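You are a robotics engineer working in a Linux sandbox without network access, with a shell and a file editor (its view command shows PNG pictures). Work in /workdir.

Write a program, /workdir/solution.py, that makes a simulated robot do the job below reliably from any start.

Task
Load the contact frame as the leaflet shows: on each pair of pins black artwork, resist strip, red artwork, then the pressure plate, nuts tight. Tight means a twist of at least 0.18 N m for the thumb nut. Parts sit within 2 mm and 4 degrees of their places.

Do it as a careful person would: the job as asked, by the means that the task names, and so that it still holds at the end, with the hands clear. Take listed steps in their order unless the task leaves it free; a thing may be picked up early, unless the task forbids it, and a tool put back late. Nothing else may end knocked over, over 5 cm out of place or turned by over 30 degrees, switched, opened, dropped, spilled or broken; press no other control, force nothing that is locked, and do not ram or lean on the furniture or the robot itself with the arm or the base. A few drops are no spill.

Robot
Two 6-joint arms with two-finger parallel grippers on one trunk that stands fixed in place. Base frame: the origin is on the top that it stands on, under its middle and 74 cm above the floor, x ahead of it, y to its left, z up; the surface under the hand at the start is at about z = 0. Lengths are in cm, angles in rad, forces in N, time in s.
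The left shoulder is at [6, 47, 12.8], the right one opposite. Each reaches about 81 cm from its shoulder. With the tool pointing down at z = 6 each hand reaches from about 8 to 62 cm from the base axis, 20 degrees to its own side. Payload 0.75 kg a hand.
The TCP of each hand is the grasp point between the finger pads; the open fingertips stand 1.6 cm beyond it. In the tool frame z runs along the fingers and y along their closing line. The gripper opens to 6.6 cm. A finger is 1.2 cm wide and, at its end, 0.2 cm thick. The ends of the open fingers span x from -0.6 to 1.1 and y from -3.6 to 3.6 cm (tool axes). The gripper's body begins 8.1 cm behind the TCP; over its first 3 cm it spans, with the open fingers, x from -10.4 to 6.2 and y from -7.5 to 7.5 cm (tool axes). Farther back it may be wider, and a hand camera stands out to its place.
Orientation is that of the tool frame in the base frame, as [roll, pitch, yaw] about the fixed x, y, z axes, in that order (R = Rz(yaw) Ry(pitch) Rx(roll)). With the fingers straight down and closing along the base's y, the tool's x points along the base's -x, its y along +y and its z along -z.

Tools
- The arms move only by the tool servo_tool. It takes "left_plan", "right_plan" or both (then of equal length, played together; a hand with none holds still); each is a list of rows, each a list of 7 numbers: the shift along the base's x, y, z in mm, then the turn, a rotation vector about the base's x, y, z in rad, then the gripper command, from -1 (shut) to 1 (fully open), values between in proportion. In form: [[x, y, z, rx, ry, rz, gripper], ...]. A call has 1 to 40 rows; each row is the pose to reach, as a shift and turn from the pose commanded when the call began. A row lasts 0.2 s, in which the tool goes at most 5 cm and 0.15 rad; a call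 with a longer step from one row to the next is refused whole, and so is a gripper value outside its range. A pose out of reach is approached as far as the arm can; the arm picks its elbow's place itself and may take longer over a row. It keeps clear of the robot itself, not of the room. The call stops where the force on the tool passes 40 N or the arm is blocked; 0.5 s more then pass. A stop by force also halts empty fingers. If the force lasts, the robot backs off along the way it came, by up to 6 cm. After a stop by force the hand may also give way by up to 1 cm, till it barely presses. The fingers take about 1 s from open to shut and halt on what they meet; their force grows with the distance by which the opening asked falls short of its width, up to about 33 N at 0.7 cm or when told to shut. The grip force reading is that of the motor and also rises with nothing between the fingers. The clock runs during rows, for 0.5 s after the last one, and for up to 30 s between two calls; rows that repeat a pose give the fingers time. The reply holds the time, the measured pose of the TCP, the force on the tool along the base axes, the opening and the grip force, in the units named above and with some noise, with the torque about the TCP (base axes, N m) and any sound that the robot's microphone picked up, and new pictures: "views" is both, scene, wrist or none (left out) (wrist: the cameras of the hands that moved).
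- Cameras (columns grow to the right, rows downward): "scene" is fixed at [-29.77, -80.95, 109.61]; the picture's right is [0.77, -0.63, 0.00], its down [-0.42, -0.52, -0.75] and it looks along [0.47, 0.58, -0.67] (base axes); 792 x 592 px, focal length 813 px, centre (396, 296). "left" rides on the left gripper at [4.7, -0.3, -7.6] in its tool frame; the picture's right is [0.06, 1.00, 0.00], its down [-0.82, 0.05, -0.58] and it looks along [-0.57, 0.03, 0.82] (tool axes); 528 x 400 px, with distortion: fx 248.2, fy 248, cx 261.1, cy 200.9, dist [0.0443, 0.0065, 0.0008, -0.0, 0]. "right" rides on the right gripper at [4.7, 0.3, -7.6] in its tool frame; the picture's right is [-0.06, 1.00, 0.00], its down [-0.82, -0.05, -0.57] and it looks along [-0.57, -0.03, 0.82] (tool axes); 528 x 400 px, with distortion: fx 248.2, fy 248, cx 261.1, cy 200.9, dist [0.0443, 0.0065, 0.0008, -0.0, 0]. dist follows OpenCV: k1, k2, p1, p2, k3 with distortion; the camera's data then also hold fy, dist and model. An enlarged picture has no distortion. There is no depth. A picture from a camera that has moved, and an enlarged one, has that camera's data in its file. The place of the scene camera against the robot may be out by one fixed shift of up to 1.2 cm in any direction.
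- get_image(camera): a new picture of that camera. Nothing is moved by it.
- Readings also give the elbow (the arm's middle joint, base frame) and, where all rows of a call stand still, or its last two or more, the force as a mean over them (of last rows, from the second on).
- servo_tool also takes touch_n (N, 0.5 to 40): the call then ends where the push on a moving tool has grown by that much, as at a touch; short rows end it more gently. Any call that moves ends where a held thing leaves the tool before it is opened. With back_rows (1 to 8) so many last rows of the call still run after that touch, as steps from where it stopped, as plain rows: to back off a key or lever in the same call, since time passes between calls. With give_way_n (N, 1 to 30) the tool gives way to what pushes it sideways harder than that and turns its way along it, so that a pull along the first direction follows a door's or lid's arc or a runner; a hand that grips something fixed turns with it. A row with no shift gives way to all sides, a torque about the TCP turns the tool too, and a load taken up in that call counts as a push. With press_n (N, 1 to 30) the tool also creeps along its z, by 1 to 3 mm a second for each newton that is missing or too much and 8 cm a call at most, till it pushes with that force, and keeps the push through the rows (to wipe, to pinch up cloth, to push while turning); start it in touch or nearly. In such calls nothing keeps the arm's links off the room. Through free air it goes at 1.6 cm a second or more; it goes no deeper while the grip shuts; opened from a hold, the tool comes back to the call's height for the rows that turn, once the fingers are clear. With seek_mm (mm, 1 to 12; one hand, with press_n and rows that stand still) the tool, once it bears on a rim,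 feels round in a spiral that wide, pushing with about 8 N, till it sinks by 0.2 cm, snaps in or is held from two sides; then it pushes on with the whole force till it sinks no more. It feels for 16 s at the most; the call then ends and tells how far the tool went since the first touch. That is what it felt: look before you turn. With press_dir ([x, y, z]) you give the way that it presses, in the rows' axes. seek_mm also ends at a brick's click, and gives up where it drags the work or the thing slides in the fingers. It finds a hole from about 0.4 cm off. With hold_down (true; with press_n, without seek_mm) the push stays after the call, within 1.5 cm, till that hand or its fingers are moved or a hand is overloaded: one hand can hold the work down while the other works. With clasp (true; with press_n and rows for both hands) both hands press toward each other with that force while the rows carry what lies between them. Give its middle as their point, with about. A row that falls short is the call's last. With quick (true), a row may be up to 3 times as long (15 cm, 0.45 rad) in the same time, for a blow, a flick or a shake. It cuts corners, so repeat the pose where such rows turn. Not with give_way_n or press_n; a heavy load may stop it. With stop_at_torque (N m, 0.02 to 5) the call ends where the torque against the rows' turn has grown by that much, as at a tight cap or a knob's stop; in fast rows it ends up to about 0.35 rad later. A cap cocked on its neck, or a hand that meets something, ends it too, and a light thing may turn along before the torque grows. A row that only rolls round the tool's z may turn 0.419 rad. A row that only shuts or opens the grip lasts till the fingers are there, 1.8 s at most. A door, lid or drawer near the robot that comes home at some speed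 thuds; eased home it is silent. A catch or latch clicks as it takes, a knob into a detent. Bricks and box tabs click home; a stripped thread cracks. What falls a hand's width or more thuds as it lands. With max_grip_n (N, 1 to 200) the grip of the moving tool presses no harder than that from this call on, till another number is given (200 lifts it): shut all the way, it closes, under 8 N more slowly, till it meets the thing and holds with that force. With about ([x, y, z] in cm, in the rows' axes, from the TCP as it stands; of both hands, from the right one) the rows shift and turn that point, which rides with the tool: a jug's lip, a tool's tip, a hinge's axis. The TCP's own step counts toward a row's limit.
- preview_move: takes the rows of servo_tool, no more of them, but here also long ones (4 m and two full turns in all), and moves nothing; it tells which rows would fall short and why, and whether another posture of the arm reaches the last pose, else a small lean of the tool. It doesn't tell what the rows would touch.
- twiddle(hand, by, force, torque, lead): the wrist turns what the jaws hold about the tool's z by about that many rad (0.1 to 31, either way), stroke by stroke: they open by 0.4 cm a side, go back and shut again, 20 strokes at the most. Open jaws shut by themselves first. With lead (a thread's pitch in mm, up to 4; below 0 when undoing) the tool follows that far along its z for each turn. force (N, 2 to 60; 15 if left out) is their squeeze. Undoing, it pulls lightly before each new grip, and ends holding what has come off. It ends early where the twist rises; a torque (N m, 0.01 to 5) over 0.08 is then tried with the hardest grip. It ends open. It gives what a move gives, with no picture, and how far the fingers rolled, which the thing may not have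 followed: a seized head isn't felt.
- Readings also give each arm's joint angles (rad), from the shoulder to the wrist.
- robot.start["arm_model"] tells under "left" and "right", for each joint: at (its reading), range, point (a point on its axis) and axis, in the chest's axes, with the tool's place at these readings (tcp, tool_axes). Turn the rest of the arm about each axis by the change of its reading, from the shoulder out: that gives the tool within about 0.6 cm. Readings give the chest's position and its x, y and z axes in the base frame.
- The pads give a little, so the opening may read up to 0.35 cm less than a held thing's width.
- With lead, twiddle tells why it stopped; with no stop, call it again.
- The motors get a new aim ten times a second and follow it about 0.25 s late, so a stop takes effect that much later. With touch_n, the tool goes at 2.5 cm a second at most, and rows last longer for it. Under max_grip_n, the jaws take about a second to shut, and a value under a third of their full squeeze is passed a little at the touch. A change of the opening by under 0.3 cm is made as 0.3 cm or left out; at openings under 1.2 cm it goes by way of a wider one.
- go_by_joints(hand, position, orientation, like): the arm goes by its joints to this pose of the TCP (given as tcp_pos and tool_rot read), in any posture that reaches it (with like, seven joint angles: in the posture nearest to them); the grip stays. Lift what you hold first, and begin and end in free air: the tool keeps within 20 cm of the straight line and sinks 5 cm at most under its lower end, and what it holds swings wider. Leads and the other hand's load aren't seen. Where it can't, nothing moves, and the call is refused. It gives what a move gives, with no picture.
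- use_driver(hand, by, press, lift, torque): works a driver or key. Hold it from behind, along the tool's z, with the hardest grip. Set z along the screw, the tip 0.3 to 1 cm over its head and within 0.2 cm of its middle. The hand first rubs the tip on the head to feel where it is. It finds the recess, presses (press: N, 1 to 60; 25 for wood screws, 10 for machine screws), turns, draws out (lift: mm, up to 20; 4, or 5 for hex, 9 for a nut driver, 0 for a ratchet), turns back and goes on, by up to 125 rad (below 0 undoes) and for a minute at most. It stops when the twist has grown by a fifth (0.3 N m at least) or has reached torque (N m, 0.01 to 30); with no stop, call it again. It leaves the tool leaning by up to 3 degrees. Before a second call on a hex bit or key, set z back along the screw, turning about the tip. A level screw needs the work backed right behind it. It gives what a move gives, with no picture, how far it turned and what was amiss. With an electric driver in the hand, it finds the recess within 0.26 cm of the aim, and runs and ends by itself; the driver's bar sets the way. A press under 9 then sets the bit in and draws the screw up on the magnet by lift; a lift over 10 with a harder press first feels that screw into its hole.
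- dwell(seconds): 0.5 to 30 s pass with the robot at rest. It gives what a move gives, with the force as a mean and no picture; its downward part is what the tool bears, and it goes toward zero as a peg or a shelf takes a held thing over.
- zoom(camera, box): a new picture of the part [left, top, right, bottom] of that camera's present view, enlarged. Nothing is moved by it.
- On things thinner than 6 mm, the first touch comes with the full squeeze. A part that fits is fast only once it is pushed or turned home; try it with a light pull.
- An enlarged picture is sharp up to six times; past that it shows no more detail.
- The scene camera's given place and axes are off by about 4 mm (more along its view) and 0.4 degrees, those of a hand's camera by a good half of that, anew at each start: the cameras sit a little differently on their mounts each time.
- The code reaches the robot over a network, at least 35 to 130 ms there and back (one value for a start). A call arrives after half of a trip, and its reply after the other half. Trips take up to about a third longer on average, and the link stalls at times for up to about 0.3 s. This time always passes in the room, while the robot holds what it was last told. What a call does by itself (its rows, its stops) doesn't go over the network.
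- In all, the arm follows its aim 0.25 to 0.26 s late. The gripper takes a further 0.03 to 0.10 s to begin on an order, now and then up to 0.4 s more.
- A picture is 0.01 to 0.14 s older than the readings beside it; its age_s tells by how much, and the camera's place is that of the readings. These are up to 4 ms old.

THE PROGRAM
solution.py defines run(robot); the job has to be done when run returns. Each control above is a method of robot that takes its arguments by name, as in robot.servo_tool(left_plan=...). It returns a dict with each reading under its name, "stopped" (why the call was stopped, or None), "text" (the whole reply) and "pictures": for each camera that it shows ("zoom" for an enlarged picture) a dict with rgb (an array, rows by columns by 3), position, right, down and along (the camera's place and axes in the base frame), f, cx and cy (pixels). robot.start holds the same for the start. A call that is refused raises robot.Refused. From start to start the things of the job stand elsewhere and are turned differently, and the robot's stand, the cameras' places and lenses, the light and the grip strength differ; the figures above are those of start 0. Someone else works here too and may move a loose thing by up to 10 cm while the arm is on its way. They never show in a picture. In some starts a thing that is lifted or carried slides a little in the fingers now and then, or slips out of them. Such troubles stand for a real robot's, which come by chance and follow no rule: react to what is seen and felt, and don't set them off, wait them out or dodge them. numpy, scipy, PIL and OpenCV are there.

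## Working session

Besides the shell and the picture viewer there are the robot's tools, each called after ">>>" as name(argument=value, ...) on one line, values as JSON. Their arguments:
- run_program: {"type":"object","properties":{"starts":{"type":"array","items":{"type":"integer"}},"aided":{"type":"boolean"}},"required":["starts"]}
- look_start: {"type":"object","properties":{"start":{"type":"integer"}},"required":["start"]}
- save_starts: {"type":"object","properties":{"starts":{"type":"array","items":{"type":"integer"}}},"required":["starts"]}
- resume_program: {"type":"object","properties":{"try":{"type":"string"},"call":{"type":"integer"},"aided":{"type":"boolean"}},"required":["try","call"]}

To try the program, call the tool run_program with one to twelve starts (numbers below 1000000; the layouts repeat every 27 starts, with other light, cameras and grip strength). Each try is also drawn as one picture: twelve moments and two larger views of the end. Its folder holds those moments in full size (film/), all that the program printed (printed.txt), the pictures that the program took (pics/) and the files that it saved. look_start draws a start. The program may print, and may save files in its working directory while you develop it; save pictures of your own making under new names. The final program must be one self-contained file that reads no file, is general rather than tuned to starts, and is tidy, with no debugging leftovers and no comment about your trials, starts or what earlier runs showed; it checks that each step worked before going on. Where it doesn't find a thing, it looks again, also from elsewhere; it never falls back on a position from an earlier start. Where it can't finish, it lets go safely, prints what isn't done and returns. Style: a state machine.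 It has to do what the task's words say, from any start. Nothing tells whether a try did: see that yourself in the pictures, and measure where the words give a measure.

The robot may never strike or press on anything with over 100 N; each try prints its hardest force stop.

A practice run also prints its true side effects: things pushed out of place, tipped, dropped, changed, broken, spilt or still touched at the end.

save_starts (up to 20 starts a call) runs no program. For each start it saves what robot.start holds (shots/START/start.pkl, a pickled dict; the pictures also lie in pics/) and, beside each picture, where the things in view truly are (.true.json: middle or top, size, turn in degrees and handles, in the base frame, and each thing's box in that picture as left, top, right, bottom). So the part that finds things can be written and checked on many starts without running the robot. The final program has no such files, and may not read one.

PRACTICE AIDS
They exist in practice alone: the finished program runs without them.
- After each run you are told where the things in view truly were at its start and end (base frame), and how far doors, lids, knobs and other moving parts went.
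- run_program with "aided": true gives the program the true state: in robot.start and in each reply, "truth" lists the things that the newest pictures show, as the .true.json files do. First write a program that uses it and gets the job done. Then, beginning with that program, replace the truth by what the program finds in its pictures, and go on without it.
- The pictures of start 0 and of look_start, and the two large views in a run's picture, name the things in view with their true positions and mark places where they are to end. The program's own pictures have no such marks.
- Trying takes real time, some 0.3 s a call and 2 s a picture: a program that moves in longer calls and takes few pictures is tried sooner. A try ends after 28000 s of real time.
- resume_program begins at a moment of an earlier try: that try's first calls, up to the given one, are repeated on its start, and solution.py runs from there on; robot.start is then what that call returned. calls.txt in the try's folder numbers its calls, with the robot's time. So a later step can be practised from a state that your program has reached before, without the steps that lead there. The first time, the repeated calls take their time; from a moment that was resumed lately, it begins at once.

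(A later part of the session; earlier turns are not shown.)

```bash
cd /workdir && cat src/70_job.py
```

```text
# ---------------------------------------------------------------------------
# The job, as a state machine
# ---------------------------------------------------------------------------


class State(Enum):
    START = auto()
    FIND_FRAME = auto()
    CALIBRATE = auto()
    SURVEY = auto()
    NEXT_STEP = auto()
    FIND_PART = auto()
    PICK = auto()
    DRAW_HOLDER = auto()
    SLIDE_OUT = auto()
    PASS_ON = auto()
    PLACE = auto()
    CHECK = auto()
    SCREW = auto()
    INSPECT = auto()
    RECOVER = auto()
    GIVE_UP = auto()
    LEAVE = auto()
    DONE = auto()


class Job:
    TROUBLES_PER_STEP = 10
    SLIDES_PER_STEP = 3     # how often a strip may be slid out of a tight spot
    AWKWARD = 3.5           # the cost above which a grasp is left to the other hand

    def __init__(self, robot):
        self.robot, self.bench = robot, Bench()
        self.main, self.helper = (Hand(robot, side, self.bench) for side in ("left", "right"))
        self.hand = self.main           # the hand that is at work; the other one is parked
        self.seat = None                # the seat that is being filled
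        self.part = None                # the loose part that is meant for it
        self.last_seen = None           # where a part that has gone missing was
        self.frame_known = False
        self.draws_left = 2             # how often the pin holder may still be drawn out by 2 cm
        self.slides_left = self.SLIDES_PER_STEP
        first, second = self.bench.seats[-2:]
        # A nut tightened alone would tip the plate, so the first is only run down before the second is tight.
        self.screwing = [(first, 0.07)] + [(seat, None) for seat in (second, first, second, first, second)]
        self.trouble, self.troubles = None, 0
        self.faults = []

    def run(self):
        state = State.START
        while state is not State.DONE:
            try:
                state = getattr(self, state.name.lower())()
            except Exception as trouble:    # whatever it was, the hand has to get clear of the work
                print(f"{state.name}: {trouble}")
                self.trouble, self.troubles = trouble, self.troubles + 1
                state = {State.GIVE_UP: State.LEAVE, State.LEAVE: State.DONE}.get(state, State.RECOVER)
                if state is State.RECOVER and self.troubles > self.TROUBLES_PER_STEP:
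                    state = State.GIVE_UP
        self.report()

    # ----- helpers

    def use(self, hand):
        if hand is not self.hand:
            self.hand.park()
            self.hand = hand
        return hand

    def from_shoulder(self, thing):
        return norm((thing.at - self.main.chain.shoulder)[:2])

    def from_seat(self, thing):
        return norm((thing.at - self.bench.seated(self.seat).at)[:2])

    def scene_view(self):
        view = View(self.robot.get_image(camera="scene")["pictures"]["scene"])
        return view, view.read_pose

    def take_stock(self, view, camera, doubt=0.0):
        """Notes whatever a view shows of the things that are lacking."""
        bench = self.bench
        overhead = Overhead(view, camera, bench.frame.at, 40, askew=self.troubles > 0)
        if self.troubles and not doubt:     # a trouble may have shifted the frame
            for fit in overhead.find(bench.frame)[:1]:
                found = at_rest(FRAME, camera, fit)
                if norm(pose_gap(bench.frame.T, found) * (1, 1, 0, 0, 0, 10)) > 0.5:
                    bench.frame.T = found
        finds = [thing for kind in bench.lacking() for thing in overhead.things(kind, bench.needed(kind))]
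        for thing in finds:
            thing.spread += doubt
        bench.note_finds(finds)

    def search(self, kinds, near, looks):
        """Looks over the bench, from near a place outward, till none of these kinds is lacking."""
        for k, sight in enumerate(self.use(self.main).lookouts(near, self.bench.frame.at, looks)):
            self.take_stock(*sight)
            if k % 6 == 5:
                self.take_stock(*self.scene_view(), doubt=1.0)
            if not set(kinds) & set(self.bench.lacking()):
                break

    # ----- states

    def start(self):
        self.helper.park()
        self.main.park()
        return State.FIND_FRAME

    def find_frame(self):
        frame, middle = self.bench.frame, np.array([32.0, 0.0, 0.0])
        near = frame.at if self.main.calibrated else middle + (0, 15, 0)
        views = self.use(self.main).lookouts(near, middle, 3)
        for view, camera in views if self.main.calibrated else chain([self.scene_view()], views):
            fits = Overhead(view, camera, middle, 42).find(frame, shown=0.3 if self.hand.load else 0.5)
            if fits:
                frame.T = at_rest(FRAME, camera, fits[0])
                self.frame_known = True
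                return State.NEXT_STEP if self.main.calibrated else State.CALIBRATE
        raise Trouble("the contact frame is nowhere to be seen")

    def calibrate(self):
        self.main.calibrate(self.bench.frame, 10, leans=(-25, -8, 10, 28))
        return State.SURVEY

    def survey(self):
        """Looks for everything once, beginning with the far side, where the leaflet stands in the hand's way."""
        middle = self.bench.frame.at
        for view in self.main.views_of(middle + (20, 0, 0), 32, (15, 30), headings=[np.pi]):
            self.take_stock(view, self.main.camera)
        self.search(self.bench.lacking(), middle, 1)
        return State.NEXT_STEP

    def next_step(self):
        self.main.variety = self.helper.variety = 0.4 * max(self.troubles - 1, 0)
        if self.hand.load:
            return State.PLACE if self.hand is self.main else State.PASS_ON
        self.seat = next((seat for seat in self.bench.seats if not seat.filled), None)
        if self.seat:
            return State.FIND_PART
        return State.SCREW if self.screwing else State.INSPECT

    def find_part(self):
        kind = self.seat.kind
        if self.last_seen is not None or not self.bench.loose(kind):
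            self.search([kind], self.bench.frame.at if self.last_seen is None else self.last_seen, 3)
            self.last_seen = None
            if self.seat.tried and kind in self.bench.lacking(np.inf):
                return State.CHECK
        if not self.bench.loose(kind):
            raise Trouble(f"no {kind.name} is to be seen")
        self.part = min(self.bench.loose(kind), key=self.from_shoulder if kind is PIN else self.from_seat)
        return State.PICK

    def pick(self):
        """The main hand takes the part; where that is awkward or impossible, the helper does."""
        part, hand = self.part, self.use(self.main)
        grasp = hand.first_allowed(hand.grasps(part))
        cramped = part.kind is PIN and self.from_shoulder(part) < 16 and (grasp is None or self.troubles)
        if cramped and self.draws_left and len(self.bench.loose(PIN)) > 1:
            return State.DRAW_HOLDER
        awkward = grasp is None or grasp.cost > self.AWKWARD
        by_frame = norm(part.at - self.bench.frame.at) < 17
        if part.kind in STRIPS and by_frame and self.slides_left and (awkward or self.troubles > 3):
            return State.SLIDE_OUT
        if awkward:
            other = next(iter(self.helper.grasps(part)), None)
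            if other and (grasp is None or other.cost + 1 < grasp.cost):
                hand = self.use(self.helper)
                if not hand.calibrated:
                    hand.calibrate(part, 7, leans=(-8, 10, 28))
                grasp = hand.first_allowed(hand.grasps(part))
        if grasp is None:
            raise Trouble(f"the {part.kind.name} at {part.at.round(1)} cannot be reached")
        self.use(hand).pick(part, grasp.meaning)
        self.part = None
        return State.NEXT_STEP

    def draw_holder(self):
        """Draws the holder away from the arm's own base by another pin, to make room round the one that is wanted."""
        hand, bench = self.main, self.bench
        way = 2 * unit((self.part.at - hand.chain.shoulder) * (1, 1, 0))
        self.draws_left -= 1
        for pin in sorted(bench.loose(PIN), key=lambda pin: norm(pin.at - self.part.at))[1:]:
            grasp = hand.first_allowed(hand.grasps(pin))
            if grasp:
                hand.drag(pin, grasp.meaning, way)
                break
        bench.doubt(self.part)
        self.last_seen, self.part, self.troubles = self.part.at * (1, 1, 0), None, 0
        return State.NEXT_STEP

    def slide_out(self):
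        """Slides a strip that has fallen on or against the frame till one end of it stands free."""
        part, hand = self.part, self.main
        self.bench.doubt(part)
        self.slides_left -= 1

        def room_at_end(length):
            end = [(share * length, y, 0.5) for share, y in product((1.4, 1.8), (-3.5, 0, 3.5))]
            return self.bench.gaps(apply(part.T, end)).min()

        length = max((-8, 8), key=room_at_end)
        hand.slide(part, length)
        self.last_seen, self.part, self.troubles = apply(part.T, (length, 0, 0)) * (1, 1, 0), None, 1
        return State.NEXT_STEP

    def pass_on(self):
        """The helper lays its load where the main hand can take it with ease."""
        kind = self.helper.load.kind
        for T in self.bench.free_places(kind, self.helper.tool[:3, 3]):
            choice = self.helper.best_turn(T, 0.5)
            if choice and choice.cost < self.AWKWARD and any(
                    grasp.cost < self.AWKWARD - 1 for grasp in self.main.grasps(Thing(kind, T))):
                self.helper.set_down(T @ choice.meaning)
                self.troubles += 1
                return State.NEXT_STEP
        raise Trouble(f"there is no place to pass the {kind.name} on")

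    def place(self):
        self.main.insert(self.seat)
        return State.CHECK

    def check(self):
        """Looks whether the part has come to sit in its place; in doubt, also from other sides."""
        seat, hand = self.seat, self.main
        place = self.bench.seated(seat).at
        rest = seat.let_go if seat.kind is NUT else 0.0
        seat.tried = True
        if not any(hand.sees_seated(seat, rest, view) for view in chain([hand.see()], hand.views_of_seat(seat))):
            self.last_seen = place if self.last_seen is None else self.last_seen
            raise Trouble(f"the {seat.kind.name} is not in its place")
        seat.filled, self.last_seen, self.troubles, self.slides_left = True, None, 0, self.SLIDES_PER_STEP
        return State.NEXT_STEP

    def screw(self):
        """Works on the nuts in turn, till both are amply tight and the one tried last has hardly moved."""
        self.main.sight_frame()
        stroke = self.main.screw(*self.screwing[0])
        tight = all(seat.twist > AMPLE_TWIST for seat in self.bench.seats[-2:])
        self.screwing = [] if tight and stroke < 1.0 and len(self.screwing) <= 3 else self.screwing[1:]
        self.troubles = 0
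        return State.NEXT_STEP

    def inspect(self):
        """A last look at the plate and at both nuts on it."""
        hand = self.main
        hand.sight_frame()
        for seat in self.bench.seats[-3:]:
            if not any(hand.sees_seated(seat, 0.0, view) for view in hand.views_of_seat(seat)):
                self.faults.append(f"the {seat.kind.name} is not seen seated at the end")
        return State.LEAVE

    def recover(self):
        """Gets the hand clear, and drops every belief that the trouble has put in doubt."""
        hand, trouble, at_seat = self.hand, self.trouble, False
        hand.call("dwell", seconds=1.0)
        if hand.load and not hand.holds(hand.load.kind):
            self.last_seen, hand.load = (hand.tool @ hand.load.T)[:3, 3] * (1, 1, 0), None
            at_seat = hand is self.main and norm((self.bench.seated(self.seat).at - self.last_seen)[:2]) < 2
        if not hand.load and hand.grip == -1:
            hand.set_fingers(min(hand.opening + 1.5, FULL_OPENING))
        if apply(hand.tool, FINGERTIP)[2] < TRAVEL_HEIGHT - 3:
            hand.go(hand.lifted(hand.tool, 3), touching=True)
        if self.part:
            self.last_seen = self.part.at * (1, 1, 0)
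            self.bench.doubt(self.part)
            self.part = None
        if isinstance(trouble, NotSeen) and trouble.thing is self.bench.frame:
            self.frame_known = False
        if not self.frame_known:
            return State.FIND_FRAME
        if not self.main.calibrated:
            return State.CALIBRATE
        return State.CHECK if at_seat else State.NEXT_STEP

    def give_up(self):
        hand = self.hand
        if hand.load:
            for T in self.bench.free_places(hand.load.kind, hand.tool[:3, 3]):
                choice = hand.best_turn(T, 0.5)
                if choice:
                    hand.set_down(T @ choice.meaning)
                    break
        return State.LEAVE

    def leave(self):
        self.hand.park()
        return State.DONE

    def report(self):
        seats = self.bench.seats
        left = [f"a {seat.kind.name} is not in its place" for seat in seats if not seat.filled]
        left += [f"a thumb nut was felt to hold only {seat.twist:.2f} N m"
                 for seat in seats[-2:] if seat.filled and seat.twist < TIGHT_TWIST]
        left = list(dict.fromkeys(left + self.faults))
        print("Not done: " + "; ".join(left) + "." if left else "The contact frame is loaded and its nuts are tight.")


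def run(robot):
    Job(robot).run()
```

```bash
cd /workdir && cat src/60_hand.py
```

```text
# ---------------------------------------------------------------------------
# What a hand can do at the bench
# ---------------------------------------------------------------------------

NUT_IN_HAND = np.array([0.05, 0.0, 1.62])   # the point of the fingers that a nut is turned about
STROKE = 2.65                               # the wrist rolls from this angle to its opposite
SEATING_TWIST, TIGHT_TWIST = 0.12, 0.18     # N m
AMPLE_TWIST, MOST_TWIST = 0.26, 0.42        # what is aimed at, and what is not to be passed
TWIST_DOUBT = 0.05                          # what the wrist's friction may add to a reading


@dataclass
class Choice:
    """A pose that the hand could take, with its cost and what it stands for."""
    cost: float
    T: np.ndarray
    meaning: object = None


class Hand(Arm):
    def __init__(self, robot, side, bench):
        super().__init__(robot, side)
        self.bench = bench
        self.load = None    # the thing that it holds, with its pose in tool axes
        self.variety = 0.0  # how far it strays from the cheapest pose, so as not to repeat what has failed
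        self.random = np.random.default_rng(0)

    @property
    def calibrated(self):
        return len(self.calibration.sightings) >= 5

    def park(self):
        self.travel(fingertips_at(np.r_[self.chain.shoulder[:2] + (26, 0), 22], 0.0))

    # ----- choosing poses

    def rated(self, choices, opening, part=None):
        """The choices that the arm can reach and leave again, the cheapest first."""
        rated = []
        for choice in choices:
            postures = [self.posture(T) for T in (choice.T, shift(z=3) @ choice.T)]
            if all(q is not None for q in postures) and self.posture(self.raised(choice.T)) is not None:
                cost = choice.cost + self.variety * self.random.random() + max(map(self.chain.strain, postures))
                cost += self.bench.crowding(choice.T, opening, part) if cost < np.inf else 0.0
                cost += 3 * sum(norm(pose_gap(choice.T, T) / (3, 3, 3, 0.3, 0.3, 0.6)) < 1 for T in self.shunned)
                rated += [Choice(cost, choice.T, choice.meaning)] if cost < np.inf else []
        return sorted(rated, key=lambda choice: choice.cost)

    def first_allowed(self, choices):
        return next((choice for choice in choices[:50] if self.may_travel(choice.T)), None)

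    def grasps(self, part):
        """Ways to take a part; each stands for the tool's pose in the part's axes."""
        kind, choices = part.kind, []
        for (rank, (back, lean)), tilt, angle in product(enumerate(kind.holds), kind.tilts, kind.turns):
            over = turn(Z_AXIS, angle) @ shift(-back)
            drop = kind.width / 2 * np.sin(abs(tilt) * DEG)
            room = (part.T @ over)[2, 3]
            if not tilt or room > 1:
                hold = (over @ shift(z=max(kind.tips - drop, -room)) @ turn(X_AXIS, tilt * DEG)
                        @ fingertips_at(np.zeros(3), 0.0, lean * DEG))
                choices.append(Choice(0.6 * rank + abs(tilt) / 8, part.T @ hold, hold))
        return self.rated(choices, kind.opening, part)

    def viewpoints(self, point, distances, leans, headings=ANY_WAY[::2]):
        """Poses from which the camera has a point in view, at these distances and leans (degrees)."""
        return self.rated([Choice(abs(lean - 15) / 15, self.view_pose(point, distance, heading, lean * DEG))
                           for distance, lean, heading in product(distances, leans, headings)], FULL_OPENING)

    # ----- seeing

    def see(self):
        return self.mask_load(self.look())

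    def mask_load(self, view):
        view.blockers = [solid.placed(inv(self.calibration.mount)) for solid in self.load.solids] if self.load else []
        return view

    def fit(self, view, thing, T, freedom, reach):
        """Fits a thing expected at T in the camera, with an enlarged picture if it is small."""
        views = [view]
        if thing.kind.round:
            views.append(self.zoom(view, apply(T, thing.shape.edges(inv(T)[:3, 3]).at)))
        offsets = product(*[(-1.5 * reach, 0, 1.5 * reach) if play >= reach else (0,) for play in freedom[:3]])
        return best_fit(views, thing.shape, T, freedom, reach, [shift(*offset) for offset in offsets if any(offset)])

    def sight(self, thing, freedom, reach, view=None, support=0.55):
        """Checks that a thing is about where it is believed to be, and returns the fit."""
        kind, view = thing.kind, view or self.see()
        fit = self.fit(view, thing, inv(self.camera) @ thing.T, freedom, reach)
        plain = fit.support > 0.8 or kind.round or kind is FRAME
        if not (fit.confirms(0.02 if kind is FRAME else 0.15, support)
                and (plain or colour_of(view, thing.shape, fit.T) is kind.colour)):
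            raise NotSeen(thing)
        return fit

    def track(self, part, closeness=1.0):
        """Corrects the pose of a loose part; closeness scales how far off it may be."""
        fit = self.sight(part, closeness * np.array(part.kind.play), 0.15 + 0.55 * closeness, support=0.6)
        T = at_rest(part.kind, self.camera, fit)
        if apply(T, part.kind.marks)[:, 2].min() < -0.6:
            raise NotSeen(part)
        part.T = T

    def views_of(self, point, distance, leans, count=1, headings=ANY_WAY[::2]):
        """Goes to so many views of a point, each from another side, and yields them."""
        choices = self.viewpoints(point, (distance,), leans, headings)
        for _ in range(count):
            choice = self.first_allowed(choices)
            if choice is None:
                return
            choices = [other for other in choices if abs(wrap(yaw_of(other.T) - yaw_of(choice.T))) > 1.3]
            self.grip = self.grip if self.load else 1.0
            self.travel(choice.T)
            yield self.see()

    def lookouts(self, near, area, looks):
        """Goes to high views, first so many of a place and then of the area round it, and yields them."""
        grid = [area + (x, y, 0) for x, y in product((-17, 0, 17), (-24, 0, 24))]
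        grid = sorted((point for point in grid if norm(point - near) > 5), key=lambda point: norm(point - near))
        for point, count in [(near, looks)] + [(point, 1) for point in grid] + [(point, 3) for point in grid]:
            for view in self.views_of(point, 32, (15, 30, -5, -25), count):
                yield view, self.camera

    def track_frame(self, view, play, reach):
        """Corrects the pose of the frame, which lies flat but may have slid by about play."""
        frame = self.bench.frame
        frame.T = flat_pose(*frame.at[:2], 0.0, yaw_of(frame.T))
        frame.T = self.camera @ self.sight(frame, (play, play, 0.04, 0.0015, 0.0015, play / 12), reach, view).T

    def sight_frame(self):
        """Corrects the frame's pose from a view above it."""
        self.track_frame(next(self.views_of(self.bench.frame.at + 3 * Z_AXIS, 22, (15, 0)), None), 0.7, 0.7)

    def views_of_seat(self, seat):
        """Views of a seat from several sides; a small part's height shows only at a slant."""
        distance, leans = (17, (-5, -15)) if seat.kind.round else (22 if seat.kind is PLATE else 17, (15, 0))
        return self.views_of(self.bench.seated(seat).at + Z_AXIS, distance, leans, 3)

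    def sees_seated(self, seat, rest, view):
        """Whether a view shows the seat's part in its place, or no more than rest above it."""
        part, kind = self.bench.seated(seat), seat.kind
        freedom = (0.05, 0.05, 0.3, 0.02, 0.02, 0.001) if kind.round else (0.3, 0.3, 0.3, 0.02, 0.03, 0.05)
        try:
            fit = self.sight(Thing(kind, shift(z=rest) @ part.T, part.shape), freedom, 0.4, view, kind.support - 0.17)
        except NotSeen:
            return False
        if kind is RESIST and is_partly_dark(view, part.shape, fit.T):   # these are the black artwork's edges
            return False
        found = self.camera @ fit.T
        gaps = apply(found, kind.marks) - apply(part.T, kind.marks)
        return bool(np.abs(gaps[:, :2]).max() < 0.25 and tilt_of(found) < 6 * DEG
                    and -0.4 < gaps[:, 2].max() < rest + 0.35)

    def calibrate(self, thing, count, leans):
        """Learns the arm's true kinematics from views of a thing, each chosen to teach the most."""
        model, aim = self.calibration, thing.at + 2 * Z_AXIS
        choices = self.viewpoints(aim, (16, 22, 30), leans)
        for _ in range(count + 4):
            if len(model.sightings) >= count:
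                break
            for choice in choices:
                expected = inv(choice.T @ model.mount) @ thing.T
                choice.meaning = (-model.gain(self.posture(choice.T), expected) if model.sightings
                                  else choice.cost - norm(expected[:3, 3]))
            choice = self.first_allowed(sorted(choices, key=lambda choice: choice.meaning))
            if choice is None:
                break
            self.travel(choice.T)
            self.learn_from(thing)
            choices = [other for other in choices if other is not choice and self.posture(other.T) is not None]
        if not self.calibrated:
            raise NotSeen(thing)

    def learn_from(self, thing):
        view, T = self.see(), inv(self.camera) @ thing.T
        doubt = self.calibration.doubt(self.q, T)[:3].max()
        if doubt > 0.15:
            fits = Overhead(view, self.camera, thing.at, thing.kind.size + 2 + 3 * doubt).find(thing, shown=0.3)
            T = min((fit.T for fit in fits), key=lambda found: norm((found - T)[:3, 3]), default=T)
        fit = self.fit(view, thing, T, (2, 2, 2, 0.15, 0.15, 1), 0.5)
        if fit.confirms(0.3):
            self.calibration.learn(self.q, fit, thing.T)

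    # ----- taking and putting

    def holds(self, kind):
        return -0.45 < self.opening - kind.width < 0.45

    def take_hold(self, part, hold):
        """Shuts the fingers on a part, with the tool at pose hold in the part's axes. Returns its pose in tool axes."""
        kind = part.kind
        over = kind.height - kind.tips + 0.8
        self.grip = 2 * kind.opening / FULL_OPENING - 1
        self.travel(self.raised(shift(z=over) @ part.T @ hold))
        self.track(part)
        self.go(shift(z=over) @ part.T @ hold)
        self.track(part, 0.25)
        grasp = part.T @ hold
        grazes = apply(grasp, hand_outline(kind.opening)[0])[:, 2].min() < 0.2
        try:
            self.settle(shift(z=over - 0.4) @ grasp, sideways=0.15, vertical=0.5)
            self.settle(grasp, sideways=0.15, vertical=0.2, touching=grazes)
        except Stopped:
            self.shunned.append(grasp)
            raise
        in_hand = inv(self.tool) @ part.T
        in_hand[1, 3] = 0.0
        self.set_fingers(0, kind.force)
        if not self.holds(kind):
            raise Trouble(f"the fingers closed to {self.opening} cm on the {kind.name}")
        self.bench.forget(part)
        return in_hand

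    def pick(self, part, hold):
        """Takes a part and lifts it clear."""
        self.load = Thing(part.kind, self.take_hold(part, hold), HeldPin() if part.kind is PIN else None)
        if part.at[2] == Berth.top:
            self.bench.note(Thing(BERTH, shift(z=-Berth.top) @ part.T))
        for height in (0.6, 1.6, 3.0):
            self.go(shift(z=height) @ self.bench.drawn_clear(part) @ hold, touching=height < 2)
        self.measure(0.4)

    def drag(self, part, hold, way):
        """Takes hold of a part, slides it this way with whatever it stands in, and lets go."""
        self.take_hold(part, hold)
        self.go(pose(way) @ self.tool, touching=True)
        self.set_fingers(part.kind.opening)
        self.go(self.lifted(self.tool, 3))

    def slide(self, part, length):
        """Presses the shut fingers onto a strip near its leading end, and slides it along its length."""
        way, choices = length * part.T[:3, 0] * (1, 1, 0), []
        for aside, heading, lean in product((0, -1.2, 1.2), ANY_WAY[::2], (0, 20)):
            x, y, z = apply(part.T, (np.sign(length) * 3.5, aside, part.kind.height))
            T = fingertips_at((x, y, max(z, Frame.base)), heading, lean * DEG)
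            gap = min(self.bench.gap_to_posts(pose(share * way) @ T, 0.0, part) for share in np.linspace(0, 1, 9))
            if gap > 0.3 and self.posture(pose(way - Z_AXIS) @ T) is not None:
                choices.append(Choice(abs(aside) / 2 + 1 / gap, shift(z=1.2) @ T))
        choice = self.first_allowed(self.rated(choices, 0.0, part))
        if choice is None:
            raise Trouble(f"the {part.kind.name} at {part.at.round(1)} cannot be reached")
        self.set_fingers(0, part.kind.force)
        self.travel(choice.T)
        for depth in np.arange(1, 10) * 0.5:
            pressed = shift(z=-depth) @ choice.T
            self.go(pressed, touching=True)
            if self.tool[2, 3] > pressed[2, 3] + 0.4:
                break
        self.go(pose(way) @ pressed, touching=True)
        self.go(self.lifted(self.tool, 3), touching=True)

    def measure(self, reach=0.3):
        """Finds how the load sits between the fingers, and returns the picture."""
        load, view = self.load, self.look()
        if not self.holds(load.kind):
            raise Trouble(f"the {load.kind.name} has left the fingers")
        T = inv(self.calibration.mount) @ load.T
        views = [copy.copy(view)]
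        freedom = (0.2, 0.1, 0.1, 0.03, 0.06, 0.03)
        if load.kind.round:
            views.append(self.zoom(view, apply(T, load.shape.edges(inv(T)[:3, 3]).at)))
            freedom = (0.1, 0.1, 0.04, 0.04, 0.04, 0.001)
            for each in views:
                each.free = np.ones_like(each.free)
        pads = inv(load.T) @ shift(z=1.2)
        slips = [pads @ shift(x, 0, z) @ turn(Y_AXIS, angle * DEG) @ inv(pads)
                 for x, z, angle in product((-0.5, 0, 0.5), (0, 0.5), (-12, -5, 0, 5, 12))]
        fit = best_fit(views, load.shape, T, freedom, reach, slips, sure=0.58 if load.kind is PIN else 0.8)
        if fit.support < 0.45:
            raise Trouble(f"the {load.kind.name} is not seen between the fingers")
        load.T = self.calibration.mount @ fit.T
        return self.mask_load(view)

    def best_turn(self, T, height):
        """The cheapest of the equivalent turns with which the load can be brought to a height over T."""
        kind = self.load.kind
        turns = [turn(Z_AXIS, angle) for angle in kind.turns]
        choices = [Choice(0.0, T @ shift(z=height) @ each @ inv(self.load.T), each) for each in turns]
        return self.first_allowed(self.rated(choices, kind.width + 1.2))

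    def release(self):
        self.set_fingers(self.load.kind.width + 1.2)
        self.load = None
        self.go(self.lifted(self.tool, 3))

    def set_down(self, T):
        """Lays the load on the bench at pose T."""
        def goal(height):
            return shift(z=height) @ T @ inv(self.load.T)
        kind, low = self.load.kind, max(0.08, 0.08 - apply(inv(self.load.T), FINGERTIP)[2])
        self.travel(goal(low + 2))
        self.measure()
        self.settle(goal(low + 0.8), sideways=0.2, vertical=0.2)
        self.dip(1.0, FINGERTIP)
        self.release()
        self.bench.note(Thing(kind, T))

    def insert(self, seat):
        """Brings the load onto its hole, pins or studs, and lets go only once it has gone in."""
        frame, load, kind = self.bench.frame, self.load, seat.kind
        choice = self.best_turn(frame.T @ shift(*seat.at), seat.let_go)
        if choice is None:
            raise Trouble(f"the {kind.name} cannot be brought to its place as it is held")

        def goal(height):
            return frame.T @ shift(*seat.at) @ shift(z=height) @ choice.meaning @ inv(load.T)

        def height_over_entry():
            marks = apply(load.T, kind.marks)
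            return (apply(self.tool, marks) - apply(goal(seat.entry), marks))[:, 2]

        self.travel(goal(seat.entry + 6))
        self.track_frame(self.measure(), 0.3, 0.5)
        bearing = self.random.uniform(0, 2 * np.pi)
        for attempt in range(6):
            self.go(goal(seat.entry + 0.7), touching=attempt > 0)
            self.track_frame(self.measure(), 0.05, 0.25)
            marks = apply(load.T, kind.marks)
            middle = marks.mean(0)
            slope = self.dip_slope(middle)
            aside = rot(Z_AXIS * (bearing + 2.4 * attempt)) @ X_AXIS * 0.04 * max(attempt - 1, 0)
            lead = pose(0.22 * slope / slope[2] * (1, 1, 0) + aside)
            self.settle(lead @ goal(seat.entry + 0.2), marks, 0.07, 0.1)
            self.dip(height_over_entry().mean() + (0.8 if kind.round else 0.55), middle)
            if height_over_entry().max() > -0.35:
                self.dip(height_over_entry().mean() + 0.8, middle, wiggle=0.05)
            if not kind.round:
                self.measure()
            if height_over_entry().max() < -0.25 and self.miss(goal(0.0), apply(load.T, kind.marks))[0] < 0.6:
                break
        else:
            raise Trouble(f"the {kind.name} does not go into its place")
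        height = seat.entry + height_over_entry().mean()
        while height > seat.let_go + 0.01:
            height = max(height - 0.6, seat.let_go)
            self.go(goal(height), touching=True)
        self.release()

    # ----- screwing

    def over_nut(self, nut, height=0.0, roll=None):
        """The upright tool pose that grips a nut, at the wrist's present roll or at this one."""
        def upright(heading):
            R = hand_axes(heading)
            return pose(nut.at + (0, 0, NUT.tips + height) - R @ NUT_IN_HAND, R)
        if roll is None:
            return upright(yaw_of(self.tool) + np.pi)
        q = self.posture(upright(0.0))
        if q is None:
            raise Trouble(f"the thumb nut at {nut.at.round(1)} cannot be reached from above")
        return upright((roll - q[5]) * self.chain.forward(q)[1][5, 2])

    def knurl(self, view, nut):
        """How the ribs of the gripped nut are turned against the hand, up to a whole number of ribs."""
        angles = np.arange(8 * Nut.ribs) * np.pi / 4 / Nut.ribs
        rim = np.c_[1.26 * np.cos(angles), 1.26 * np.sin(angles), np.full(len(angles), Nut.top)]
        close = self.zoom(view, apply(nut.T, rim))
        close.free[:] = 1
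        nut.T = fit_shape([close], nut.shape, nut.T, (0.1, 0.1, 0.1, 0.005, 0.005, 0.001), 0.25).T
        green = close.sample(close.pixels(apply(nut.T, rim))[None])[0, :, 1]
        return np.angle(green @ np.exp(1j * Nut.ribs * angles)) / Nut.ribs

    def tighten(self, nut):
        """Turns the gripped nut on in short steps for as long as it resists.

        Returns the greatest twist felt once the nut is very tight, the fingers slide round on it, or the hand
        begins to drag the frame; None where the nut turns freely or the stroke is used up.
        """
        view, held, rib = self.see(), Thing(NUT, inv(self.camera) @ nut.T), 2 * np.pi / Nut.ribs
        phase, slid, width, lowest = self.knurl(view, held), 0.0, self.opening, self.tool[2, 3] - 0.12
        twists_felt, places = [], []
        while self.q[5] > 0.2 - STROKE:
            self.roll(self.q[5] - 0.4 * rib, press=self.tool[2, 3] > lowest)
            before, phase = phase, self.knurl(view, held)
            slid += wrap(phase - before - 0.2 * rib, rib) + 0.2 * rib
            nut.T = self.camera @ held.T
            twists_felt.append(self.twist)
            places.append(apply(self.tool, NUT_IN_HAND)[:2])
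            strayed = norm(places[-1] - places[-8:][0])
            if slid > 1.1 * rib or strayed > 0.16 or self.opening < width - 0.1 or self.twist > MOST_TWIST:
                return max(twists_felt)
            if len(twists_felt) >= 3 and max(twists_felt[-3:]) < SEATING_TWIST and slid < 0.5 * rib:
                break
        return None

    def screw(self, seat, gap_left=None):
        """Turns a nut down, stroke by stroke, till about this gap is left under it, or till it is tight.

        Returns the angle of the longest stroke.
        """
        nut = self.bench.seated(seat)
        nut.T = shift(z=seat.let_go / 2) @ nut.T
        self.grip = 2 * NUT.opening / FULL_OPENING - 1
        self.travel(self.over_nut(nut, 3.0, STROKE))
        nut.T = self.camera @ self.sight(nut, (0.5, 0.5, 0.4, 0.005, 0.005, 0.001), 0.6).T
        self.go(self.over_nut(nut))
        twists_felt, longest = [], 0.0
        for _ in range(24):
            begin = STROKE - 0.175 * len(twists_felt)   # how well the pads bite depends on where they meet the ribs
            self.roll(begin)
            nut.T = self.camera @ self.sight(nut, (0.3, 0.3, 0.15, 0.005, 0.005, 0.001), 0.5).T
            gap = nut.at[2] - seat.at[2]
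            to_go = np.inf if gap_left is None else 2 * np.pi * (gap - gap_left) / Nut.pitch
            if to_go < 2:
                break
            self.settle(self.over_nut(nut), (NUT_IN_HAND,), 0.07, 0.15)
            self.set_fingers(0, 200)
            if not self.holds(NUT):
                raise Trouble("the fingers missed the nut")
            twist = self.tighten(nut) if gap_left is None and gap < 0.2 else None
            if twist is None:
                self.roll(max(self.q[5] - to_go, -STROKE), press=True, stop_at_torque=SEATING_TWIST)
                if not self.holds(NUT):
                    raise Trouble("the fingers slid off the nut")
                nut.T[:2, 3] = apply(self.tool, NUT_IN_HAND)[:2]
            else:
                twists_felt.append(twist - TWIST_DOUBT)
                seat.twist = max(twists_felt)
            longest = max(longest, begin - self.q[5])
            self.set_fingers(NUT.opening)
            if twists_felt and (seat.twist > AMPLE_TWIST or len(twists_felt) >= (3 if seat.twist > TIGHT_TWIST else 6)):
                break
        else:
            raise Trouble("the nut does not come tight")
        self.go(shift(z=3) @ self.tool)
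        return longest
```

```bash
cd /workdir && cat src/50_bench.py src/33_kinds.py
```

```text
# ---------------------------------------------------------------------------
# What is known about the bench
# ---------------------------------------------------------------------------


def hand_outline(opening):
    """Points on the fingers and on the gripper's body, in tool axes."""
    fingers = [(x, side * (opening / 2 + out), z) for side in (-1, 1)
               for z, out, xs in ((1.62, 0.3, (-0.3, 1.0)), (1.05, 0.5, (-0.4, 1.1)), (0.3, 0.8, (-0.5, 1.3)),
                                  (-1.0, 1.4, (-0.7, 1.7)), (-4.0, 2.7, (-1.2, 2.6))) for x in xs]
    body = [(x, side * y, z) for side in (-1, 1)
            for x, y, z in ((2.5, 7.5, -8.1), (-2.5, 7.5, -8.1), (2.5, 4, -8.1), (-2.5, 4, -8.1), (6.2, 2.3, -7.6),
                            (-6.5, 2.5, -8.1), (-10.4, 2.5, -8.1), (-10.4, 0, -8.1), (-10.4, 2.5, -13))]
    return np.array(fingers), np.array(body)


def finger_gaps(points, opening):
    """Roughly how far each point (tool axes) is from the room that the fingers need to shut from this opening."""
    x, out, back = points[:, 0], np.abs(points[:, 1]) - opening / 2, 1.62 - points[:, 2]
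    sides = np.array([np.maximum(-0.3 - 0.16 * back - x, x - 1.0 - 0.28 * back),
                      np.maximum(-0.8 - out, 0.92 * (out - 0.3 - 0.42 * back)), -back])
    return np.linalg.norm(np.maximum(sides, 0), axis=0) + np.minimum(sides.max(0), 0)


class Bench:
    """The frame with its seats, and the things round it."""
    ROBOT = ([rod((0, 0), 5.5, (0, 7)), rod((0, 0), 2.5, (0, 60))]
             + [rod((6, y), radius, (0, top)) for y in (-47, 47) for radius, top in ((9, 1), (6, 9))])

    def __init__(self):
        self.seats = seats_in_order()
        self.frame = Thing(FRAME, np.eye(4), Frame(self.seats))
        self.things = []
        self.failed = []    # finds that came to nothing

    def seated(self, seat):
        """The seat's part as it is meant to sit."""
        return Thing(seat.kind, self.frame.T @ shift(*seat.at), seat.shape)

    def loose(self, kind):
        return [thing for thing in self.things if thing.kind is kind]

    def needed(self, kind):
        """How many loose things of a kind there have to be."""
        return (kind in (LEAFLET, HOLDER)) + sum(seat.kind is kind and not seat.filled for seat in self.seats)

    def lacking(self, spread=2.0):
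        """The kinds of which too few are known with less than this spread."""
        kinds = dict.fromkeys([LEAFLET] + [seat.kind for seat in self.seats])
        return [kind for kind in kinds if sum(thing.spread < spread for thing in self.loose(kind)) < self.needed(kind)]

    def is_mistaken(self, thing):
        """Whether a find is really a part already seated, a bit of the frame, the holder or the leaflet's print."""
        on_frame = np.all(np.abs(apply(inv(self.frame.T), thing.at)[:2]) < Frame.half)
        if thing.kind.round and on_frame and thing.at[2] < Frame.base / 2:
            return True
        if thing.kind is BLACK and any(norm((holder.at - thing.at)[:2]) < 3 for holder in self.loose(HOLDER)):
            return True
        reach = 0.25 * thing.kind.size + 1.2
        for seat in self.seats:
            lookalike = seat.kind is thing.kind if seat.filled else (seat.kind, thing.kind) == (BLACK, RESIST)
            if lookalike and norm((self.seated(seat).at - thing.at)[:2]) < reach:
                return True
        places = [apply(inv(leaflet.T), thing.at) for leaflet in self.loose(LEAFLET)]
        return thing.kind is not LEAFLET and any(x > 0 and abs(y) < 21 + x / 2 for x, y, _ in places)

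    def note(self, thing):
        """Keeps a find, unless the same thing has been seen better before."""
        thing.spread += sum(map(thing.is_twin_of, self.failed))
        twins = list(filter(thing.is_twin_of, self.things))
        if all(thing.spread <= twin.spread for twin in twins):
            kept = [other for other in self.things if other not in twins] + [thing]
            self.things = [other for other in kept if not self.is_mistaken(other)]

    def note_finds(self, finds):
        """Notes what a view shows, and keeps no more things of a kind than there are: the surest."""
        for thing in finds:
            self.note(thing)
        for kind in {thing.kind for thing in finds}:
            for surplus in sorted(self.loose(kind), key=lambda thing: thing.spread)[self.needed(kind):]:
                self.forget(surplus)

    def forget(self, thing):
        self.things = [other for other in self.things if other is not thing]

    def doubt(self, part):
        """Drops a find, with the holder's other pins if it is a pin, and trusts later finds in its place less."""
        self.failed.append(part)
        self.things = [other for other in self.things
                       if other is not part and not (part.kind is PIN and other.kind in (PIN, HOLDER))]

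    def solids(self, but=None):
        return [solid for thing in self.things + [self.frame] if thing is not but for solid in thing.solids]

    def gaps(self, points, but=None):
        """How far each point is from the nearest known thing."""
        return np.min([solid.distance(points) for solid in self.solids(but) + self.ROBOT], axis=0)

    def gap_to_posts(self, T, opening, part):
        """How near the fingers of a hand at T come to a pin, stud or nut as they shut on a part."""
        posts = [solid for solid in self.solids(but=part) if solid.round]
        axes = [apply(inv(T) @ post.T, np.outer(np.linspace(-1, 1, 7), post.half[2] * Z_AXIS)) for post in posts]
        return min(finger_gaps(axis, opening).min() - post.half[0] - 0.1 for post, axis in zip(posts, axes))

    def crowding(self, T, opening, part=None):
        """A cost that grows as a hand at T comes near to things other than the part that it is to take.

        It is infinite where the hand would hit one.
        """
        fingers, body = (apply(T, points) for points in hand_outline(opening))
        gaps = self.gaps(np.vstack([fingers, body]), but=part)
        finger_gap, body_gap = gaps[:len(fingers)].min(), min(gaps[len(fingers):].min(), body[:, 2].min())
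        if part:
            finger_gap = min(finger_gap, self.gap_to_posts(T, opening, part))
        if finger_gap < -0.3 or body_gap < 1.0:
            return np.inf
        return 2 * max(0, 1 - finger_gap / 0.8) ** 2 + 4 * max(0, 1 - body_gap / 3) ** 2

    def drawn_clear(self, part):
        """A part's pose; for a strip between the beds, drawn out from under the strips that overhang them."""
        x, y, z = apply(inv(self.frame.T), part.at)
        between_beds = part.kind in STRIPS and abs(x) < 14 and abs(y) < 2.5 and z < Frame.top - 0.6
        return pose((np.sign(x) * 14 - x) * between_beds * self.frame.T[:3, 0]) @ part.T

    def free_places(self, kind, near):
        """Where a part could be laid: a strip on an empty berth, else any part on bare bench, the nearest first."""
        outline = kind.shape.edges(1000 * Z_AXIS).at[::4] * (1, 1, 0)
        if Berth.top in kind.rests:
            for berth in sorted(self.loose(BERTH), key=lambda berth: norm(berth.at - self.frame.at)):
                if all(thing.kind is BERTH or norm((thing.at - berth.at)[:2]) > 6.5 for thing in self.things):
                    yield shift(z=Berth.top) @ berth.T
        spots = [self.frame.at[:2] + offset for offset in product(range(-16, 21, 2), range(-32, 33, 2))]
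        for spot, yaw in product(sorted(spots, key=lambda spot: norm(spot - near[:2])),
                                 (0.0,) if kind.round else (np.pi / 2, 0.0)):
            T = flat_pose(*spot, 0.0, yaw)
            points = apply(T, outline)
            if points[:, 0].min() > 14 and self.gaps(points + 0.4 * Z_AXIS).min() > 2.5:
                yield T
# ---------------------------------------------------------------------------
# The kinds of thing, how each is found and taken, and where it goes on the frame
# ---------------------------------------------------------------------------

TWO_WAYS = (0.0, np.pi)
ANY_WAY = tuple(np.arange(24) * np.pi / 12)
FULL_OPENING = 6.6


@dataclass(eq=False)
class Kind:
    name: str
    shape: object
    size: float                 # from its middle to its farthest edge
    colour: tuple = None
    levels: tuple = ()          # heights above the bench at which its edges are sought
    swing: float = np.pi / 2    # how far it is turned either way in that search
    match: float = 0.5          # the least share of its edges that a find must match
    support: float = 0.78       # the least share that must be confirmed once it is fitted
    rests: tuple = (0.0,)       # heights at which it may lie, the likeliest first
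    play: tuple = (1, 1, 1, 0.06, 0.06, 0.3)    # how far off it may be at a first look
    height: float = 0.0
    marks: tuple = ((0, 0, 0),)     # the points that have to meet their holes, pins or studs
    turns: tuple = TWO_WAYS     # turns about its upright that leave it the same
    holds: tuple = ()           # ways to take it, best first: cm off its middle, degrees of lean
    tilts: tuple = (0,)         # degrees by which the hand may also lean sideways on it
    tips: float = 0.0           # height on the part to which the fingertips go
    width: float = 0.0          # what the fingers close on
    opening: float = FULL_OPENING
    force: float = 200.0

    @property
    def round(self):
        return self.turns is ANY_WAY


def strip_kind(name, colour, shape, support):
    return Kind(name, shape, 7.2, colour, levels=(1.0,), support=support, rests=(Berth.top, 0.0), height=shape.top,
                marks=tuple((x, 0, 0) for x in shape.holes), tips=-0.4, width=5.0, force=15.0,
                holds=((2, 20), (2, 30), (-2, 20), (-2, 30), (-5.2, 30), (-5.2, 36)), tilts=(0, -8, 8))


BLACK = strip_kind("black artwork", DARK, Strip(DARK, 0.3, (6.7, 2.45), 0.55), 0.78)
RESIST = strip_kind("resist strip", BRIGHT, Strip(EITHER, 0.2, (6.75, 2.5), 0.45), 0.88)
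RED_FILM = strip_kind("red artwork", RED, Strip(RED, 0.3, (6.7, 2.45), 0.55), 0.78)
STRIPS = (BLACK, RESIST, RED_FILM)
PIN = Kind("register pin", Pin(1.0), Pin.radius, BRIGHT, rests=(Holder.sockets[0][2],),
           play=(1, 1, 0.05, 0.005, 0.005, 0.001), height=Pin.length, turns=ANY_WAY,
           holds=((0, 12), (0, 22), (0, 0), (0, 32)), tips=1.6, width=0.8, opening=2.8)
PLATE = Kind("pressure plate", Plate(), 12.5, DARK, levels=(0.0, Plate.top), height=Plate.handle_top,
             marks=tuple((0, y, 0) for y in Frame.studs),
             holds=((0, 15), (0, 25), (0, 0)), tips=1.3, width=1.4, opening=4.0)
NUT = Kind("thumb nut", Nut(), Nut.radius, BRIGHT, levels=(Nut.top,), swing=0.0, match=0.72,
           play=(1, 1, 1, 0.02, 0.02, 0.001), height=Nut.top, turns=ANY_WAY,
           holds=((0.1, 0), (0.1, 15), (0.1, 28), (0.1, -20), (0.1, -35)),
           tips=0.5, width=2.55, opening=4.8, force=20.0)
FRAME = Kind("contact frame", Frame(), 14.4, BRIGHT, levels=(Frame.base, Frame.top), support=0.7)
HOLDER = Kind("pin holder", Holder(), 7.9, DARK, levels=(0.0, Holder.top), match=0.7)
LEAFLET = Kind("leaflet", Leaflet(), 21.0, BRIGHT, levels=(0.3,), swing=0.5, match=0.6, support=0.85,
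               play=(1, 3, 0.1, 0.01, 0.01, 0.3))
BERTH = Kind("strip rack", Berth(), 5.0)


@dataclass(eq=False)
class Thing:
    kind: Kind
    T: np.ndarray
    shape: object = None
    spread: float = 0.0     # how uncertain its place was when it was found

    def __post_init__(self):
        self.shape = self.shape or self.kind.shape

    @property
    def at(self):
        return self.T[:3, 3]

    @property
    def solids(self):
        return [solid.placed(self.T) for solid in self.shape.solids]

    def is_twin_of(self, other):
        return other.kind is self.kind and norm((other.at - self.at)[:2]) < 0.5 * self.kind.size + 1.5


@dataclass(eq=False)
class Seat:
    """A part's place in the frame's axes."""
    kind: Kind
    at: tuple
    entry: float    # how far above that place it first meets its hole, pins or studs
    let_go: float   # how far above that place the fingers open
    tried: bool = False     # whether a part has been let go over it
    filled: bool = False
    twist: float = 0.0  # what a nut on it has been felt to withstand, in N m

    def __post_init__(self):
        self.shape = Pin(self.entry) if self.kind is PIN else self.kind.shape


def seats_in_order():
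    pin_top, level = Frame.sockets[0][2] + Pin.length, Frame.top
    seats = [Seat(PIN, at, Frame.top - at[2], 0.15) for at in Frame.sockets]
    for kind in STRIPS:
        seats += [Seat(kind, (0, y, level), pin_top - level, 0.7) for y in Frame.beds]
        level += kind.height
    seats.append(Seat(PLATE, (0, 0, level), Frame.stud_top - level, 0.0))
    level += Plate.top
    return seats + [Seat(NUT, (0, y, level), Frame.stud_top - level, 0.6) for y in Frame.studs]
```

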